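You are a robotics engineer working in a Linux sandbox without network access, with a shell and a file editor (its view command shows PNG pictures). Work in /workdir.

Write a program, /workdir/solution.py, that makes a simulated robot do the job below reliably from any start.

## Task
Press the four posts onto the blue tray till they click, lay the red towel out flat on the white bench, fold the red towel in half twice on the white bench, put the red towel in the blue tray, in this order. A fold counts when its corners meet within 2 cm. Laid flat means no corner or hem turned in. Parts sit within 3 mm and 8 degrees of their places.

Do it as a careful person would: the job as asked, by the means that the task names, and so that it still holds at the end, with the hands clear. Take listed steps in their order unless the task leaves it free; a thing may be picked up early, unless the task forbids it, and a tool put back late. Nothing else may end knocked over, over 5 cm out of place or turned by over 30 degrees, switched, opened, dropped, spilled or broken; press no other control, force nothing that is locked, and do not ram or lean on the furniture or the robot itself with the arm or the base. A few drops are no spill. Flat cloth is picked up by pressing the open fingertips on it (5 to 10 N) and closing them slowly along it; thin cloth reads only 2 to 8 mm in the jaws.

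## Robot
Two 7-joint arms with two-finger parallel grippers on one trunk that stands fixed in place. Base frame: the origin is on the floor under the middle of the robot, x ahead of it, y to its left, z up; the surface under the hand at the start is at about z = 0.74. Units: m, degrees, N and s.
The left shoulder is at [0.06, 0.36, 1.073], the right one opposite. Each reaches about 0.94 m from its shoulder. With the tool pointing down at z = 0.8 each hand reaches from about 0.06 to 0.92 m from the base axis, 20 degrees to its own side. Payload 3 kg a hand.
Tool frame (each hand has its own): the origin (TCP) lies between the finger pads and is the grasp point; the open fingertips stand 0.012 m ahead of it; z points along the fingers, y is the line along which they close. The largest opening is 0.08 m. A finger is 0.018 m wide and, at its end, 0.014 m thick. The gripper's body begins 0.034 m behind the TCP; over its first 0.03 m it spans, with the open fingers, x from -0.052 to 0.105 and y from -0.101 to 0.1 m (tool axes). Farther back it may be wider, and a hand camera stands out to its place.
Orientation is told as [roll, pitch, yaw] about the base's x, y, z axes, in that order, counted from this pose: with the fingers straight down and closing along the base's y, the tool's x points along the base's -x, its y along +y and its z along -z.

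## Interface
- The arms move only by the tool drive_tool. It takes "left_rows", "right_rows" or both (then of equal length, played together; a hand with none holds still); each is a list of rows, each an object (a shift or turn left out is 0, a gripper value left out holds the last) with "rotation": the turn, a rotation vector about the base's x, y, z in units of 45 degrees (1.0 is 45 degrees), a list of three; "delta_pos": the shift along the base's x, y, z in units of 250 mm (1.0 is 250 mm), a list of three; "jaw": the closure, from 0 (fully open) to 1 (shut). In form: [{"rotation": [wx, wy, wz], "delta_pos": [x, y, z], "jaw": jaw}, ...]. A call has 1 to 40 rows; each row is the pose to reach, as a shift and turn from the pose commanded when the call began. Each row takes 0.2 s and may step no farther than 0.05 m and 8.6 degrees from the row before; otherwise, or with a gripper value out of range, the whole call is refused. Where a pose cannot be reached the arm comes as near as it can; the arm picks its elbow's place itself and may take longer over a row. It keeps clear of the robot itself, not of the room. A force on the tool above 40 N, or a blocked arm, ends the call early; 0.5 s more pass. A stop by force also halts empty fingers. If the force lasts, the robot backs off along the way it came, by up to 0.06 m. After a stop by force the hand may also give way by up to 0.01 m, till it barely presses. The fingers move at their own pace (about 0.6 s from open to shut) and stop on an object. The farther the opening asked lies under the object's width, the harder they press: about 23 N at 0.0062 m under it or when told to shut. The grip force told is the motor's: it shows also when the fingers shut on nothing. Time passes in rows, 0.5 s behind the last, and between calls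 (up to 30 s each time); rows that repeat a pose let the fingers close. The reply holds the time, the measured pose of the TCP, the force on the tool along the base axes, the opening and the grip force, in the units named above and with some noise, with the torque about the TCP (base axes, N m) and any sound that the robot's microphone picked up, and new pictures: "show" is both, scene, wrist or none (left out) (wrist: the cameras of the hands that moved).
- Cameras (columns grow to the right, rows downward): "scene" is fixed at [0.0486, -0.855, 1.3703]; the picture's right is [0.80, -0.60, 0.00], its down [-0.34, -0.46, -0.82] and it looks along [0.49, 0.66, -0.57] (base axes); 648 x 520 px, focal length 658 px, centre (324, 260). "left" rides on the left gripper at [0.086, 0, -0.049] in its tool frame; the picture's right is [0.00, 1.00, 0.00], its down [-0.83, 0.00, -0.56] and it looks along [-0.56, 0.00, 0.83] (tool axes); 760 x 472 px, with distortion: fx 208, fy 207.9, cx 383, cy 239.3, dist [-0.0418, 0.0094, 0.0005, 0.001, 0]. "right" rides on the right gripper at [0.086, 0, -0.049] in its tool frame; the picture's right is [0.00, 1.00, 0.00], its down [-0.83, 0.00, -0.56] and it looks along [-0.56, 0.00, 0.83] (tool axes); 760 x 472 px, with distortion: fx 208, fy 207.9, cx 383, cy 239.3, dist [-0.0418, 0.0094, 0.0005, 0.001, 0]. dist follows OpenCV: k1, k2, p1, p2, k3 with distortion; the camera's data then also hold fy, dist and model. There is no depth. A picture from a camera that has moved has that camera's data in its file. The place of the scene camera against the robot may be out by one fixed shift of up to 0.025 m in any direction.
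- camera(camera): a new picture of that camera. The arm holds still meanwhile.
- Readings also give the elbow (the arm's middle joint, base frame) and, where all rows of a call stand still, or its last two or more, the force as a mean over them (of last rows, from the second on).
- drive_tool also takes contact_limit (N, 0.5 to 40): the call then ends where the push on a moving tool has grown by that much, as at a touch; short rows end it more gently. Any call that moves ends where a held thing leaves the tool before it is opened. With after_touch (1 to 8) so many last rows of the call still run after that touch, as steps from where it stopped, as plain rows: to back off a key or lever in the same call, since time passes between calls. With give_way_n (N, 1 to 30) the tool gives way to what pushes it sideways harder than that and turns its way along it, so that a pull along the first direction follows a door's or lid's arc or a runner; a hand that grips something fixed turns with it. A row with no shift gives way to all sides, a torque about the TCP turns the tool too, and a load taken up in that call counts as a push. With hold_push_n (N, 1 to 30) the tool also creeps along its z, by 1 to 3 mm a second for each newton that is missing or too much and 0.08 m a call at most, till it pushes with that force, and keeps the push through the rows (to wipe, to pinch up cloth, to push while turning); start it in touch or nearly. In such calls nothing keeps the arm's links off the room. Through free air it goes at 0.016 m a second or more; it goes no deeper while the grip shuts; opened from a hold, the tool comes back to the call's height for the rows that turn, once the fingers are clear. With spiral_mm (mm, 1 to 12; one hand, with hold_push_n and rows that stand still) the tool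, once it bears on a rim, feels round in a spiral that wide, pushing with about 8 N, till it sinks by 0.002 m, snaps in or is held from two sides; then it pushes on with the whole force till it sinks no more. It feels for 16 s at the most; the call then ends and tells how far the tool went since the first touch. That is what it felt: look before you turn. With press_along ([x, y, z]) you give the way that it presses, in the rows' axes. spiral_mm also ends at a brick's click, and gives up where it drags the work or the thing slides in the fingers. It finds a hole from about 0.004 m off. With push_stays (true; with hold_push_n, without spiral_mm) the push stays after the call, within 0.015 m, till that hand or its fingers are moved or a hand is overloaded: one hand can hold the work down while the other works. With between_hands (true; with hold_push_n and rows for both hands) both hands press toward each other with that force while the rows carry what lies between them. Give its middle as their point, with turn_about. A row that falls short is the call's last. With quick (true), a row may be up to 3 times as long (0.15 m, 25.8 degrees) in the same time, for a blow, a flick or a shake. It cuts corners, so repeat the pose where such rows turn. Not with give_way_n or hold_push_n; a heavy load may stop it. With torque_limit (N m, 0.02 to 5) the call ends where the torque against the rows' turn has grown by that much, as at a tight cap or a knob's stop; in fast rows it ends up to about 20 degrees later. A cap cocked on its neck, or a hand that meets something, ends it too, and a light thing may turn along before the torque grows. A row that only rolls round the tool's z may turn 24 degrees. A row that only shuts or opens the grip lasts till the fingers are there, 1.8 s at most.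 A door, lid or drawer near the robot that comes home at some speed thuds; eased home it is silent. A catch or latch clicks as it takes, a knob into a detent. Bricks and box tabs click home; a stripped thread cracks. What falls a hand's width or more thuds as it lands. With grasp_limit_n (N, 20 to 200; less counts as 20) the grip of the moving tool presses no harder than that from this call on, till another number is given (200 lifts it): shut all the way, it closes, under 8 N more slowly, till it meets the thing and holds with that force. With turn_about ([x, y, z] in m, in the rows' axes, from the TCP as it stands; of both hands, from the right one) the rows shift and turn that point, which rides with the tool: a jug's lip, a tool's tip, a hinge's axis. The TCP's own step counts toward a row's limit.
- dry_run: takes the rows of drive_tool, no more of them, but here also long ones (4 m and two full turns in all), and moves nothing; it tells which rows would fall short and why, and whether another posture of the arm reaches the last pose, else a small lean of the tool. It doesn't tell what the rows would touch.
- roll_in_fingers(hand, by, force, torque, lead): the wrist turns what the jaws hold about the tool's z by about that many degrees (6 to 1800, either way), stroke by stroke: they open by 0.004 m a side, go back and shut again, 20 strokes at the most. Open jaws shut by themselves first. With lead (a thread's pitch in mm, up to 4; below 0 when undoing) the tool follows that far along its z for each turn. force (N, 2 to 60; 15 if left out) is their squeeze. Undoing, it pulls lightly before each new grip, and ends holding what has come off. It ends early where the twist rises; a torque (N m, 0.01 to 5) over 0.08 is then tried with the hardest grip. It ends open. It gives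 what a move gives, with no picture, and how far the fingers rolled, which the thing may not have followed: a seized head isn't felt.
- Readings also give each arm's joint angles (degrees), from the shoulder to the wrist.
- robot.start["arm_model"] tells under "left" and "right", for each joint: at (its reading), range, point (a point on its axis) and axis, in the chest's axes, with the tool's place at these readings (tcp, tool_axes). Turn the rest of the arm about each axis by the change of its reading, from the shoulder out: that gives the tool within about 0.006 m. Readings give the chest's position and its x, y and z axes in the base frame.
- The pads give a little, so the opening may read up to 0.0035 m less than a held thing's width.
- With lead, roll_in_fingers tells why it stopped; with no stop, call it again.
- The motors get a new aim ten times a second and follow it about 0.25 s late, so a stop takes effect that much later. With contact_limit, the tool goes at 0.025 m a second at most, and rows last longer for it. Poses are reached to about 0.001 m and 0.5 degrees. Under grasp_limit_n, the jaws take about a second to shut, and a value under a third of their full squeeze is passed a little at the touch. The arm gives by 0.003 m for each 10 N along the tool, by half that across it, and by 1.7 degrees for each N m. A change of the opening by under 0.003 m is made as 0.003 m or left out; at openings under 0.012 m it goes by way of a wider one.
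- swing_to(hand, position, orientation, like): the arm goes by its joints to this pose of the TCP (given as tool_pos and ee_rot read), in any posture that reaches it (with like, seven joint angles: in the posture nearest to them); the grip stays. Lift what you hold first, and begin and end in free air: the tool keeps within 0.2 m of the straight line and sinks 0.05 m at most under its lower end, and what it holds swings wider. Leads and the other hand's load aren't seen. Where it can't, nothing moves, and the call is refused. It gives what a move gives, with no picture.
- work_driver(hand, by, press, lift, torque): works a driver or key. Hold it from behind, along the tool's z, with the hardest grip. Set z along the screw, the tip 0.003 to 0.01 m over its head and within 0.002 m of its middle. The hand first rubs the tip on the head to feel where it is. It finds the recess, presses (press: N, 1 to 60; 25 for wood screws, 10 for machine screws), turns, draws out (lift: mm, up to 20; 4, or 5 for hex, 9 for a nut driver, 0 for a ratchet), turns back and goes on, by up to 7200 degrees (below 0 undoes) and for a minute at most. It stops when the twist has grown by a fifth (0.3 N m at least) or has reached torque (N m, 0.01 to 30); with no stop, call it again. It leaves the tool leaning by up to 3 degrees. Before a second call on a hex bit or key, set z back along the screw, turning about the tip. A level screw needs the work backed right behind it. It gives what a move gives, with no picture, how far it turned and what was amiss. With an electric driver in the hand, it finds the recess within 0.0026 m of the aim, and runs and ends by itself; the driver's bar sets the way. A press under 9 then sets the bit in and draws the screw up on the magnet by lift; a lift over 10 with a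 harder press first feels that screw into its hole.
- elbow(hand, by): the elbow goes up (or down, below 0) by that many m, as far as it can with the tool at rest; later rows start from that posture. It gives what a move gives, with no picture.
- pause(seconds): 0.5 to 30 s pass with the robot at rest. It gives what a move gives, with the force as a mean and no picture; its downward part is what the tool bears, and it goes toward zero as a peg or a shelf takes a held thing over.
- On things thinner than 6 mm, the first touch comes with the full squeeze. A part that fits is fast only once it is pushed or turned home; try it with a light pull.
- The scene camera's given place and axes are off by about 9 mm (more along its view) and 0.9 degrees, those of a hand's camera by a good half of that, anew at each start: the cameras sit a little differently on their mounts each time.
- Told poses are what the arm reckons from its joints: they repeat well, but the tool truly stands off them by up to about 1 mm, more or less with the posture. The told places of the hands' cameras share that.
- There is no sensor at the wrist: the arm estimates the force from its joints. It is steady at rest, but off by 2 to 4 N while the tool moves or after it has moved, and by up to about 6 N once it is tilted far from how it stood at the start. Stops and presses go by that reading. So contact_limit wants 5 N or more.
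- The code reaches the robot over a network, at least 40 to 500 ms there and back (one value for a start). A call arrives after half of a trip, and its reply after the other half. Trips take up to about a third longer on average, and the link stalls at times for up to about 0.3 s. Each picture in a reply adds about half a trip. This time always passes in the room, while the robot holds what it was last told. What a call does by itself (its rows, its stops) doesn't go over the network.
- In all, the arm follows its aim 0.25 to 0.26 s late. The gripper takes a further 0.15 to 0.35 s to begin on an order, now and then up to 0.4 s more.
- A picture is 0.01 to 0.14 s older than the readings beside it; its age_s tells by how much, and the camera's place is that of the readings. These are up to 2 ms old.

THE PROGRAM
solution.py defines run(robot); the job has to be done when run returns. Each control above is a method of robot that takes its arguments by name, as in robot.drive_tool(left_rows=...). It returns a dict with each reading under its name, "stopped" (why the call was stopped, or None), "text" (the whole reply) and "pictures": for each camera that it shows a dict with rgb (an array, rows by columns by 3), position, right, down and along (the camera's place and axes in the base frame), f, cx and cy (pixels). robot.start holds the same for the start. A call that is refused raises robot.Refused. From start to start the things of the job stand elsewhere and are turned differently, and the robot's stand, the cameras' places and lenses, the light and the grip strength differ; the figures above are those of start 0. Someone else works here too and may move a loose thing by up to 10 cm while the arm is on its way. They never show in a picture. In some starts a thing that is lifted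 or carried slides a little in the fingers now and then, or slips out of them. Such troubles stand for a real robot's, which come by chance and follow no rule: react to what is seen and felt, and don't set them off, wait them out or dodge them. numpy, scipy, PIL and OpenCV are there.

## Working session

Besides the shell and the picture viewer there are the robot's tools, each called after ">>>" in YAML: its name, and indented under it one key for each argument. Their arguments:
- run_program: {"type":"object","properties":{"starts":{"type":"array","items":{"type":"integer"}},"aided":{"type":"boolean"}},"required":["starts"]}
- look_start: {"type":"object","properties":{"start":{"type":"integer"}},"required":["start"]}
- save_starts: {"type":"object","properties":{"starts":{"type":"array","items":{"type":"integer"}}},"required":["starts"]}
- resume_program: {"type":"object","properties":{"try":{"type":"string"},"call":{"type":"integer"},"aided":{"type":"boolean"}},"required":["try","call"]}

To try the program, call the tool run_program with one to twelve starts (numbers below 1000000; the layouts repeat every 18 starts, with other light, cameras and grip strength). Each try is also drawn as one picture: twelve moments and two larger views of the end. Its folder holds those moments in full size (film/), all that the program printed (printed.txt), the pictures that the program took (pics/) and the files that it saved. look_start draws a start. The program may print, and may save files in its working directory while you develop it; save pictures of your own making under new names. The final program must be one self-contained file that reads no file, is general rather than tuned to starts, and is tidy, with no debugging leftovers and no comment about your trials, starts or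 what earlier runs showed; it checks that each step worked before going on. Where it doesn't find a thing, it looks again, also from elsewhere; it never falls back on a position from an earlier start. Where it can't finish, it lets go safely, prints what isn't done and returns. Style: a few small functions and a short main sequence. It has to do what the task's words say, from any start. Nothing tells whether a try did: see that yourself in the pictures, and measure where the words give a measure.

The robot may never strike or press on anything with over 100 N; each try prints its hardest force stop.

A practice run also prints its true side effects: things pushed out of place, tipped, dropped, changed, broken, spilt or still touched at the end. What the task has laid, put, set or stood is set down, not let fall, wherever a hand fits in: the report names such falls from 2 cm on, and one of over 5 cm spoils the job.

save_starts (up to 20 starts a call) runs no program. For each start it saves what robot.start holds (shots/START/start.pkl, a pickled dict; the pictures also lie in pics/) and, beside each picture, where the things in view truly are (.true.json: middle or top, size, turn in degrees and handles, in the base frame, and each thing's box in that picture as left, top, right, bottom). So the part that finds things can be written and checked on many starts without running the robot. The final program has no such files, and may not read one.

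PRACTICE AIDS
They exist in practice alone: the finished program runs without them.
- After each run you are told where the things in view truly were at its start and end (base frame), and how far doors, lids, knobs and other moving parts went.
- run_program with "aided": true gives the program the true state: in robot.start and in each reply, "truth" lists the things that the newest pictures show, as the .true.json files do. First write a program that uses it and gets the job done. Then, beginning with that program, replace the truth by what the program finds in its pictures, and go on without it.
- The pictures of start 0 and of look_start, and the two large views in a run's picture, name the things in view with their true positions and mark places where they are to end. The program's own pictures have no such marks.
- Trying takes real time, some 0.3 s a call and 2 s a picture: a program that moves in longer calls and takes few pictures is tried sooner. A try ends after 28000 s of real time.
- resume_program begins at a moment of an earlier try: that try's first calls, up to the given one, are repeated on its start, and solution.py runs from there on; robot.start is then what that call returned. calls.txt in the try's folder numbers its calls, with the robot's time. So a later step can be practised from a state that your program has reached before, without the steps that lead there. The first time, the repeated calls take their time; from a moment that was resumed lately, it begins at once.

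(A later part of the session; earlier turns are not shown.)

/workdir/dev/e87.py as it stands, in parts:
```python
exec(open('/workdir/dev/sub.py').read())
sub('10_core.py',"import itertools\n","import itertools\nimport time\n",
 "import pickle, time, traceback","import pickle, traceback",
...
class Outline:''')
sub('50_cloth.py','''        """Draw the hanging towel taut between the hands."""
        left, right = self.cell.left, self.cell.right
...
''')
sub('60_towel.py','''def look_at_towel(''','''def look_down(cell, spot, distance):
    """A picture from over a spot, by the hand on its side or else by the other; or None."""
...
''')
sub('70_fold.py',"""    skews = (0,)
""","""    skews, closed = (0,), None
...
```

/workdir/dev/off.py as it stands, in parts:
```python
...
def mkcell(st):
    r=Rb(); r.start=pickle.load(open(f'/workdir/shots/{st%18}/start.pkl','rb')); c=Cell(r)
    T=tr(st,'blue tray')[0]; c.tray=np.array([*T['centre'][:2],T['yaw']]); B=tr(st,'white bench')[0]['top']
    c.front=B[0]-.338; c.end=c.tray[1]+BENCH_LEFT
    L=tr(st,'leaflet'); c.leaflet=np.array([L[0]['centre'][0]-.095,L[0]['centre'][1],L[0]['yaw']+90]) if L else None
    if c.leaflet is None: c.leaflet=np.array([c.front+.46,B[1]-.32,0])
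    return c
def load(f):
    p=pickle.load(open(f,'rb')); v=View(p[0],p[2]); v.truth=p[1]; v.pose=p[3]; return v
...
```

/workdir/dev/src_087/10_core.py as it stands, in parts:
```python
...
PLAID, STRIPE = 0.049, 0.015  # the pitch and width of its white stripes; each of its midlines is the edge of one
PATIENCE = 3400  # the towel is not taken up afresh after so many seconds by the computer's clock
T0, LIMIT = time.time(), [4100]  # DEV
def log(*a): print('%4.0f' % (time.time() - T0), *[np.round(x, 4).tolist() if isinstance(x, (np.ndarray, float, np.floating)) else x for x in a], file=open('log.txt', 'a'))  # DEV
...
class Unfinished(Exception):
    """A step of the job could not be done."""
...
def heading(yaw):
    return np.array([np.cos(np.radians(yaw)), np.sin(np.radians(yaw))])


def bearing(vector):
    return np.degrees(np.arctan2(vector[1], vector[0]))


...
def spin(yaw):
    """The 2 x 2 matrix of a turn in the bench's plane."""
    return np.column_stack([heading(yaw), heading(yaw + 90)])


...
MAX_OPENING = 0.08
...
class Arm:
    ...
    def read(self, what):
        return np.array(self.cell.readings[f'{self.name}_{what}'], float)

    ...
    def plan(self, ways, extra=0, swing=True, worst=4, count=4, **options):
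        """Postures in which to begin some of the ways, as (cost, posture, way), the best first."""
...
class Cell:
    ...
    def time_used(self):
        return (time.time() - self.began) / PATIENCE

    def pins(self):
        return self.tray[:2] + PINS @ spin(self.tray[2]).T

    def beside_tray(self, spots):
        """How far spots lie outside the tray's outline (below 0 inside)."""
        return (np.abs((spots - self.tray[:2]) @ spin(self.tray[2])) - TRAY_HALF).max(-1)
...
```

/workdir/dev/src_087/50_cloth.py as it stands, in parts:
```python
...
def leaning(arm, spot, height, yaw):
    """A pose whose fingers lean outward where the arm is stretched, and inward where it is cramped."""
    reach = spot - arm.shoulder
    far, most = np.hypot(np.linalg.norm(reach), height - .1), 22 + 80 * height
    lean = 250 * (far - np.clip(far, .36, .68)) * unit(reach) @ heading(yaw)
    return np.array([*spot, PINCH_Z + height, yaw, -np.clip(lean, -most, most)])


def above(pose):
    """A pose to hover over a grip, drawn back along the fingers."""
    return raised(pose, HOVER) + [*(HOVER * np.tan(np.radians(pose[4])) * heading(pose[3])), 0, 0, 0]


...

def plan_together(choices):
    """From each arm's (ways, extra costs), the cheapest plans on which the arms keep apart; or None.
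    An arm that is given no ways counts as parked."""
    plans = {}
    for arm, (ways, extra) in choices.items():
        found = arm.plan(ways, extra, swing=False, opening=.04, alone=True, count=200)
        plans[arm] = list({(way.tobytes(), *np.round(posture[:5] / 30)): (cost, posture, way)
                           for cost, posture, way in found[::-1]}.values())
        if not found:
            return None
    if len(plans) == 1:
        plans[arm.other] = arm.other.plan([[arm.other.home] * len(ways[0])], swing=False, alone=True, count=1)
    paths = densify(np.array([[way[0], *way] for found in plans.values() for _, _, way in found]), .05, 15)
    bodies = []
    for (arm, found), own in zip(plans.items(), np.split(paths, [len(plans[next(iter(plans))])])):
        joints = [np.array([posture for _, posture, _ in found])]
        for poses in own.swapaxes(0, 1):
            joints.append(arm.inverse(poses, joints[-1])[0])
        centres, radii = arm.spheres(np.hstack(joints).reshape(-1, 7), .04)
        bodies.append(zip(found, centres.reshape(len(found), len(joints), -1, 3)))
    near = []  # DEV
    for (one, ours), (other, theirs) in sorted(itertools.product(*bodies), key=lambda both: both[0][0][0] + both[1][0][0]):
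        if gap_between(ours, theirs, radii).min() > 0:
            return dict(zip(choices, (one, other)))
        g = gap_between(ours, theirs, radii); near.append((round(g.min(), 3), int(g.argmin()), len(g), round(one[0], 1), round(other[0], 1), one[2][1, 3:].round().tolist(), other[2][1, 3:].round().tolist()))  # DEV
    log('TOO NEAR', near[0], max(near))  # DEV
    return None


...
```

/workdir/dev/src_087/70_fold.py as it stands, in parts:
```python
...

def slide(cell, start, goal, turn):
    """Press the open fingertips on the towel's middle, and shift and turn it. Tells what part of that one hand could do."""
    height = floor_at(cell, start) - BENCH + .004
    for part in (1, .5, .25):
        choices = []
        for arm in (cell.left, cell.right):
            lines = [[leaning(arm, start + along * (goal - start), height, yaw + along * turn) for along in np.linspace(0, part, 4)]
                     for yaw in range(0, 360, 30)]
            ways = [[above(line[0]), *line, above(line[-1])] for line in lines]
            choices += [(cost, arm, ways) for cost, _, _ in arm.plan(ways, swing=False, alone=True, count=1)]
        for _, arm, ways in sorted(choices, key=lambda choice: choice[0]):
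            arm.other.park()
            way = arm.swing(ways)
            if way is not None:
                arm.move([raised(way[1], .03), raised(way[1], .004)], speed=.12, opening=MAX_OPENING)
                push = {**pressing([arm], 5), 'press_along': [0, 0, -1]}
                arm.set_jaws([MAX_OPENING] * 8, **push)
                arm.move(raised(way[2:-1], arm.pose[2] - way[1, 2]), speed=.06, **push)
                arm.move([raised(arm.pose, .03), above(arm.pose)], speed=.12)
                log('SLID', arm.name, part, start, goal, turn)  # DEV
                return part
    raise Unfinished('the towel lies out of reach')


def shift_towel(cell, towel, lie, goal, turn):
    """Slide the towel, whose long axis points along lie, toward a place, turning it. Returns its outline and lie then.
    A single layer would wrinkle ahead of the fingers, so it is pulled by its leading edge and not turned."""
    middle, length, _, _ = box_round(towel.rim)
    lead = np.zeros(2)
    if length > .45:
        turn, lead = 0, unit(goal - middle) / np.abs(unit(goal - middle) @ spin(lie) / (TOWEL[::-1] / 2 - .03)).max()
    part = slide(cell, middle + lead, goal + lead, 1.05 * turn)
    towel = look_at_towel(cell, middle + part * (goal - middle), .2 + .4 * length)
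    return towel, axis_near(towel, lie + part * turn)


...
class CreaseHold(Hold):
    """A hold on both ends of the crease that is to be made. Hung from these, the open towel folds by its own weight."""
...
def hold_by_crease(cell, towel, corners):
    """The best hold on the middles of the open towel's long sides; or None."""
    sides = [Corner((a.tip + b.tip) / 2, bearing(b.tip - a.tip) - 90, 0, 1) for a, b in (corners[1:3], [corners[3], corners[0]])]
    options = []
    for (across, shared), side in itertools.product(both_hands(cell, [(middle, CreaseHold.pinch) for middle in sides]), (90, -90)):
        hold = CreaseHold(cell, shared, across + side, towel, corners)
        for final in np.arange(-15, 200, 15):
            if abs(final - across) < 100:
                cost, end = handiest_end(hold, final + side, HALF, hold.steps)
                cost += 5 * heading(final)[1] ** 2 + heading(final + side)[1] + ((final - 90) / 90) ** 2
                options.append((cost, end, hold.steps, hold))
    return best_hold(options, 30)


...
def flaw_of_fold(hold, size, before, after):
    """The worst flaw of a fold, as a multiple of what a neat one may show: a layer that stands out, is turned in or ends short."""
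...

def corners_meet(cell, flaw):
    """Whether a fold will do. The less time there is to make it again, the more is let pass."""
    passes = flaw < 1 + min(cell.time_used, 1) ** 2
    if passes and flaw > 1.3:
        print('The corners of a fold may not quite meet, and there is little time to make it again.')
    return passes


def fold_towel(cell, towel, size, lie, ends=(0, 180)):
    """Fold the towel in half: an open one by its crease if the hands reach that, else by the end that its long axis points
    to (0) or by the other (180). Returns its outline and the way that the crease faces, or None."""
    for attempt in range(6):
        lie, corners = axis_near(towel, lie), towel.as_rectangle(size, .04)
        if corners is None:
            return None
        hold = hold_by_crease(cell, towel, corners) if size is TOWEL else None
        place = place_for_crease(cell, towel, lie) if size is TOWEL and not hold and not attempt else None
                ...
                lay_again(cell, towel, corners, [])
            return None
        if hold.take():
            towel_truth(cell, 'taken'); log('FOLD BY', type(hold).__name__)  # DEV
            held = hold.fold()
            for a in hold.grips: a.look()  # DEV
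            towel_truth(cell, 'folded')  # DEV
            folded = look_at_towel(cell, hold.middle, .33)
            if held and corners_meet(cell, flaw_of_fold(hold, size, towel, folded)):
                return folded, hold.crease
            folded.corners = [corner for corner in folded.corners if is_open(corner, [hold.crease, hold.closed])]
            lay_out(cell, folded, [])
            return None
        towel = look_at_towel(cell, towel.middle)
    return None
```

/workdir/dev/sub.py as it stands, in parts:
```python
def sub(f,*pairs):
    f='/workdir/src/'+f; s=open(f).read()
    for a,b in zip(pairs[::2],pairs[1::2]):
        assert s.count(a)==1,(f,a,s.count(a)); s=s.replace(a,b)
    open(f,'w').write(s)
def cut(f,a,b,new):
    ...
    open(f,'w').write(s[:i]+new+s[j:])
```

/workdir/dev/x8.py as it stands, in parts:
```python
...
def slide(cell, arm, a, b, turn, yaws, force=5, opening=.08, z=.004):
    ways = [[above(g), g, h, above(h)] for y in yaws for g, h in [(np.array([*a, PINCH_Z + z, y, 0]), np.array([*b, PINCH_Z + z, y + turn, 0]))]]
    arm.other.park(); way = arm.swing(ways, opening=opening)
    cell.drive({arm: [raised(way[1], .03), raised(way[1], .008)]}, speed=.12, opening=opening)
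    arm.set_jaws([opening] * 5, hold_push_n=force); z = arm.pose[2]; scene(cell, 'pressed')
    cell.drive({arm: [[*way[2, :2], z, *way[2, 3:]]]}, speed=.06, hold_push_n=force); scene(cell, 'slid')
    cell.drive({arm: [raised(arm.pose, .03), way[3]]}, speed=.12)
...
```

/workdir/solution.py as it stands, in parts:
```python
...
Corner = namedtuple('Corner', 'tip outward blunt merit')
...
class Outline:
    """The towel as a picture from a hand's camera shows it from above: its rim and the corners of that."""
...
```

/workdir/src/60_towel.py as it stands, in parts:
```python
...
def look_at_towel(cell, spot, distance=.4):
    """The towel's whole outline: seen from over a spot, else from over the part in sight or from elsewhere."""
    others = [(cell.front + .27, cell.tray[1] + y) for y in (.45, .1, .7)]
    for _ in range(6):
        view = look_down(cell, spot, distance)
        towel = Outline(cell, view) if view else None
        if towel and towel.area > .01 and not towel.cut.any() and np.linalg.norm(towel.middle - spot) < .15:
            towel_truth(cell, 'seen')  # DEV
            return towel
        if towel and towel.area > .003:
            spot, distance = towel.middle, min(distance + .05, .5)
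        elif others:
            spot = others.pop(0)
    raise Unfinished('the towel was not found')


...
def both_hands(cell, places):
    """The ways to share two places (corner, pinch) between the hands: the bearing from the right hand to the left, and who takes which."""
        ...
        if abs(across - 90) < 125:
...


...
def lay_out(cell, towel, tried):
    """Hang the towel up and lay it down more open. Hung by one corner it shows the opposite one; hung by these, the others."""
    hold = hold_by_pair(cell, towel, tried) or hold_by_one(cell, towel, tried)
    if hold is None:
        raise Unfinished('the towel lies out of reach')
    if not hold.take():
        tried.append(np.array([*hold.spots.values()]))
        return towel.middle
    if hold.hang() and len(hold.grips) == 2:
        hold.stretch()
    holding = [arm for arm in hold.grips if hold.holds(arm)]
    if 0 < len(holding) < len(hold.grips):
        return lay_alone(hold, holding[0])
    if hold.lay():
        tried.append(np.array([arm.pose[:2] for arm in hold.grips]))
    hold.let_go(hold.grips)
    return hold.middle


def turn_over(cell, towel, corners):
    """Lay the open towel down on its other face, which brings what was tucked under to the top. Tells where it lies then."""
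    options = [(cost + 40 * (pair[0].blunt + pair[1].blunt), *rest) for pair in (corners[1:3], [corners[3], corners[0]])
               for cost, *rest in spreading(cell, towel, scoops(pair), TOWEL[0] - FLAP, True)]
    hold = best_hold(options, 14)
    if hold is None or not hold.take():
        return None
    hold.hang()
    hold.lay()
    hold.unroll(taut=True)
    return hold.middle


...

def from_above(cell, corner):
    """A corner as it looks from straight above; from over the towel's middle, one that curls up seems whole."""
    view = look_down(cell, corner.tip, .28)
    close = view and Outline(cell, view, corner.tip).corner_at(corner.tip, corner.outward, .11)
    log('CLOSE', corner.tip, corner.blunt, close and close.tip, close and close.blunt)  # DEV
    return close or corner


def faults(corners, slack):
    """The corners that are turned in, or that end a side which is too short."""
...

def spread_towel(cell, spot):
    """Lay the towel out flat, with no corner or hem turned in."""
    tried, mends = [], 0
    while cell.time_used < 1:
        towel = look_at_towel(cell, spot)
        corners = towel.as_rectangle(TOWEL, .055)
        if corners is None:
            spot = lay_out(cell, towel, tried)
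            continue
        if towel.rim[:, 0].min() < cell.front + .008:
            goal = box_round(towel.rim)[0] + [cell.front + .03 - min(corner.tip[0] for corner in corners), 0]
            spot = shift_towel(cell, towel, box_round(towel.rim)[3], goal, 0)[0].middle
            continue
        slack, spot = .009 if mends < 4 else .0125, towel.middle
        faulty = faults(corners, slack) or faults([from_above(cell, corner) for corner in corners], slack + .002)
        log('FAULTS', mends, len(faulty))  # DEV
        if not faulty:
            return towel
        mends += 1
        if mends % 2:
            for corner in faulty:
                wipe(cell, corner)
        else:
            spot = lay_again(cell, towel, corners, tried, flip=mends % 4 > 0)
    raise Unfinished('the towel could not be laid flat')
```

View /workdir/v/a.png

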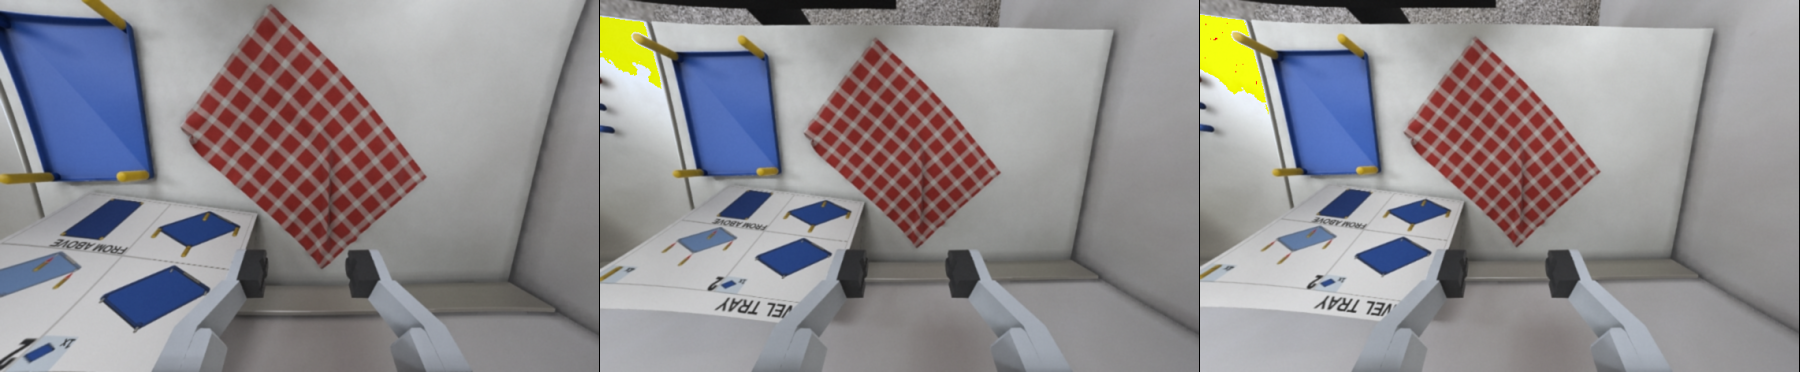

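```bash
cd /workdir; cat > dev/e88.py <<'E'
exec(open('/workdir/dev/sub.py').read())
sub('10_core.py',"PATIENCE = 3400 ","PATIENCE = 4200 ",
'''        return (time.time() - self.began) / PATIENCE
''','''        return (time.time() - self.began) / PATIENCE

    @property
    def leeway(self):
        """By what factor a flaw may exceed its limit: the less time there is to mend it, the more."""
        return 1 + min(self.time_used, 1) ** 3
''')
# slide moves up to the cloth section
s=open('/workdir/src/70_fold.py').read(); i=s.index('def slide('); j=s.index('def shift_towel(')
body=s[i:j]; open('/workdir/src/70_fold.py','w').write(s[:i]+s[j:])
body=body.replace('def slide(cell, start, goal, turn):','def slide(cell, start, goal, turn=0, opening=0):').replace(
 '"""Press the open fingertips on the towel\'s middle, and shift and turn it. Tells what part of that one hand could do."""',
 '"""Press the fingertips on the towel, and shift and turn them. Tells what part of that one hand could do."""').replace(
 'speed=.12, opening=MAX_OPENING)','speed=.12, opening=opening)').replace('[MAX_OPENING] * 8','[opening] * 8').replace(
 "    raise Unfinished('the towel lies out of reach')\n","    return 0\n")
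sub('50_cloth.py','def plan_together(',body+'def plan_together(')
sub('70_fold.py',"    part = slide(cell, middle + lead, goal + lead, 1.05 * turn)\n",
"""    part = slide(cell, middle + lead, goal + lead, 1.05 * turn, MAX_OPENING)
    if not part:
        raise Unfinished('the towel lies out of reach')
""",
"""    sides = [Corner((a.tip + b.tip) / 2, bearing(b.tip - a.tip) - 90, 0, 1) for a, b in (corners[1:3], [corners[3], corners[0]])]
    options = []
    for (across, shared), side in itertools.product(both_hands(cell, [(middle, CreaseHold.pinch) for middle in sides]), (90, -90)):
""","""    options, places = [], [(middle, CreaseHold.pinch) for middle in side_middles(corners)]
    for (across, shared), side in itertools.product(both_hands(cell, places), (90, -90)):
""")
cut('70_fold.py',"def corners_meet(","def fold_towel(","")
sub('70_fold.py',"""            if held and corners_meet(cell, flaw_of_fold(hold, size, towel, folded)):
                return folded, hold.crease
""","""            flaw = flaw_of_fold(hold, size, towel, folded)
            if held and flaw < cell.leeway:
                if flaw > 1.3:
                    print('The corners of a fold may not quite meet, and there is little time to make it again.')
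                return folded, hold.crease
""",
"""Returns its outline and the way that the crease faces, or None.\"\"\"""","""Returns its outline and the way that the crease faces; or None, with a poor fold pulled open.\"\"\"""")
sub('60_towel.py','''    for _ in range(6):
        view = look_down(cell, spot, distance)
        towel = Outline(cell, view) if view else None
        if towel and towel.area > .01 and not towel.cut.any() and np.linalg.norm(towel.middle - spot) < .15:
''','''    for look in range(8):
        view = look_down(cell, spot, distance)
        towel = Outline(cell, view) if view else None
        if towel and towel.area > .01 and (look > 4 or not towel.cut.any() and np.linalg.norm(towel.middle - spot) < .15):
''','''            spot, distance = towel.middle, min(distance + .05, .5)
''','''            unseen = towel.rim[towel.cut].mean(0) if towel.cut.any() else towel.middle
            spot, distance = .85 * towel.middle + .15 * unseen, min(distance + .05, .5)
''',
'''def turn_over(''','''def long_sides(corners):
    return corners[1:3], [corners[3], corners[0]]


def side_middles(corners):
    return [Corner((a.tip + b.tip) / 2, bearing(b.tip - a.tip) - 90, 0, 1) for a, b in long_sides(corners)]


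def turn_over(''',
"for pair in (corners[1:3], [corners[3], corners[0]])\n","for pair in long_sides(corners)\n",
'''def from_above(''','''def tug(cell, corner):
    """Drag a corner inward, which rolls out whatever is tucked under it, and draw it back by its very edge."""
    outward = heading(corner.outward)
    run = .1 * slide(cell, corner.tip - .085 * outward, corner.tip - .185 * outward)
    if run:
        rim = look_at_towel(cell, corner.tip - .25 * outward).rim
        ahead, aside = ((rim - corner.tip) @ spin(corner.outward)).T
        edge = np.argmax(ahead - .7 * np.abs(aside))
        goal = corner.tip + (np.clip(ahead[edge] + run, 0, .045) - .016) * outward
        slide(cell, rim[edge] - .02 * outward, np.maximum(goal, [cell.front + .015, -np.inf]))


def from_above(''',
'''        slack, spot = .009 if mends < 4 else .0125, towel.middle
''','''        slack, spot = (.009 if mends < 6 else .0125) * cell.leeway, towel.middle
''',
'''        if not faulty:
            return towel
        mends += 1
        if mends % 2:
            for corner in faulty:
                wipe(cell, corner)
        else:
            spot = lay_again(cell, towel, corners, tried, flip=mends % 4 > 0)
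''','''        if not faulty:
            if faults(corners, .014):
                print('A corner of the towel may be turned in, and there is little time to mend that.')
            return towel
        if mends % 3 < 2:
            for corner in faulty + (side_middles(corners) if len(faulty) == 4 else []):
                (wipe, tug)[mends % 3](cell, corner)
        else:
            spot = lay_again(cell, towel, corners, tried, flip=mends % 2 == 0)
        mends += 1
''',
'''    """Lay the towel out flat, with no corner or hem turned in."""''','''    """Lay the towel out flat. A corner or hem that is turned in is wiped, then tugged, and then the towel is laid anew."""''')
E
python3 dev/e88.py; ./build.sh final; cat > dev/lint.py <<'E'
import ast,builtins,re,collections
s=open('/workdir/solution.py').read(); t=ast.parse(s)
top=set()
for n in t.body:
    if isinstance(n,(ast.FunctionDef,ast.ClassDef)): top.add(n.name)
    elif isinstance(n,ast.Assign): top|={x.id for x in ast.walk(n) if isinstance(x,ast.Name) and isinstance(x.ctx,ast.Store)}
    elif isinstance(n,(ast.Import,ast.ImportFrom)): top|={(a.asname or a.name) for a in n.names}
loads=collections.Counter(x.id for x in ast.walk(t) if isinstance(x,ast.Name) and isinstance(x.ctx,ast.Load))
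attrs=collections.Counter(x.attr for x in ast.walk(t) if isinstance(x,ast.Attribute) and isinstance(x.ctx,ast.Load))
print('unused top',[n for n in top if not loads[n]])
for c in [n for n in t.body if isinstance(n,ast.ClassDef)]:
    print(c.name,'unused methods',[f.name for f in c.body if isinstance(f,ast.FunctionDef) and not attrs[f.name] and f.name!='__init__'])
print('unused attrs',{x.attr for x in ast.walk(t) if isinstance(x,ast.Attribute) and isinstance(x.ctx,ast.Store) and not attrs[x.attr]})
fs=[n for n in t.body if isinstance(n,ast.FunctionDef)]+[f for c in t.body if isinstance(c,ast.ClassDef) for f in c.body if isinstance(f,ast.FunctionDef)]
for f in fs:
    st={x.id for x in ast.walk(f) if isinstance(x,ast.Name) and isinstance(x.ctx,ast.Store)}|{a.arg for a in ast.walk(f) if isinstance(a,ast.arg)}|{x.name for x in ast.walk(f) if isinstance(x,(ast.FunctionDef,ast.ExceptHandler)) and x.name and x is not f}
    ld={x.id for x in ast.walk(f) if isinstance(x,ast.Name) and isinstance(x.ctx,ast.Load)}
    und=ld-st-top-set(dir(builtins)); un=st-ld-{'_','self'}
    if und or un: print(f.name,'undefined',und,'unused',un)
print([ (i+1,l) for i,l in enumerate(s.split('\n')) if re.search(r'DEV|log\(|truth|pickle|scene\(',l)], max(map(len,s.split('\n'))), '\n\n\n\n' in s)
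E
python3 dev/lint.py; cat > dev/tF7.py <<'E'
exec(open('/workdir/dev/off.py').read())
# dry exercise of tug and spread_towel's new branch with stand-ins for the motions
d='/workdir/runs/087_start94'; L=open(d+'/log.txt').read().split('\n'); cell=mkcell(94)
i=[i for i,l in enumerate(L) if 'TOWEL seen' in l and l.split()[0]=='2571'][0]
v=load(glob.glob(d+'/p%03d_*'%int([x for x in L[:i] if ' kept ' in x][-1].split()[2]))[0]); T=Outline(cell,v)
real=slide
look_down=lambda c,s,dist:v
def slide(cell,a,b,turn=0,opening=0):
    ok=[arm.name for arm in (cell.left,cell.right) if arm.plan([[above(l[0]),*l,above(l[-1])] for l in [[leaning(arm,a+t*(b-a),.004,y) for t in np.linspace(0,1,4)] for y in range(0,360,30)]],swing=False,alone=True,count=1)]
    print('slide',a,b,ok); return 1
def wipe(c,k): print('wipe',k.tip,round(k.outward))
def lay_again(*a,**k): print('lay',k); raise SystemExit
spread_towel(cell,T.middle)
E
python3 dev/tF7.py
```

```text
1865 solution.py
unused top []
Unfinished unused methods []
Arm unused methods []
Cell unused methods []
View unused methods []
Outline unused methods []
Hold unused methods []
CreaseHold unused methods []
EndHold unused methods []
unused attrs set()
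aim undefined set() unused {'skew'}
[(562, '    shade = np.log(view.sample(level_grid(xs, np.arange(y - .25, y + .25, .004)))[..., 1] + 5)'), (566, '    seen = np.median(shade, axis=1) > np.log(6)'), (573, '    shade = np.log(view.sample(level_grid(cell.front + np.arange(.03, .45, .004), ys))[..., 1] + 5)'), (574, '    steps = np.median(np.where(shade[:, 6:] > np.log(6), shade[:, :-6] - shade[:, 6:], 0), axis=0)'), (878, '        redness = cv2.GaussianBlur(np.log(r / g), (0, 0), 1)')] 141 False
wipe [0.7404 0.5554] 34
wipe [0.4212 0.6131] 124
wipe [0.3287 0.1209] 214
wipe [0.6341 0.0532] -56
wipe [0.3749 0.367 ] -191
wipe [0.6873 0.3043] -12
slide [0.6701 0.5076] [0.5873 0.4515] ['left']
slide [0.7209 0.5423] [0.7644 0.5716] ['left']
slide [0.4689 0.5428] [0.525 0.46 ] ['left']
slide [0.4352 0.5924] [0.4049 0.6371] ['left']
slide [0.399  0.1686] [0.4818 0.2248] ['left', 'right']
slide [0.3431 0.1312] [0.32   0.1047] ['left', 'right']
slide [0.5864 0.1235] [0.5303 0.2063] ['left', 'right']
slide [0.6198 0.0721] [0.6504 0.0292] ['left', 'right']
slide [0.4585 0.3513] [0.5567 0.3328] ['left', 'right']
slide [0.4002 0.3623] [0.3464 0.3724] ['right']
slide [0.6041 0.3219] [0.5063 0.3426] ['left']
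slide [0.6699 0.3071] [0.7156 0.2982] ['left']
lay {'flip': True}
```

```bash
cd /workdir && cp -r src dev/src_088 2>/dev/null; grep -n "PATIENCE" solution.py; wc -l solution.py; python3 dev/lint.py; python3 -c "import solution"
```

```text
27:PATIENCE = 4200  # the towel is not taken up afresh after so many seconds by the computer's clock
325:        return (time.time() - self.began) / PATIENCE
1865 solution.py
unused top []
Unfinished unused methods []
Arm unused methods []
Cell unused methods []
View unused methods []
Outline unused methods []
Hold unused methods []
CreaseHold unused methods []
EndHold unused methods []
unused attrs set()
aim undefined set() unused {'skew'}
[(562, '    shade = np.log(view.sample(level_grid(xs, np.arange(y - .25, y + .25, .004)))[..., 1] + 5)'), (566, '    seen = np.median(shade, axis=1) > np.log(6)'), (573, '    shade = np.log(view.sample(level_grid(cell.front + np.arange(.03, .45, .004), ys))[..., 1] + 5)'), (574, '    steps = np.median(np.where(shade[:, 6:] > np.log(6), shade[:, :-6] - shade[:, 6:], 0), axis=0)'), (878, '        redness = cv2.GaussianBlur(np.log(r / g), (0, 0), 1)')] 141 False
```

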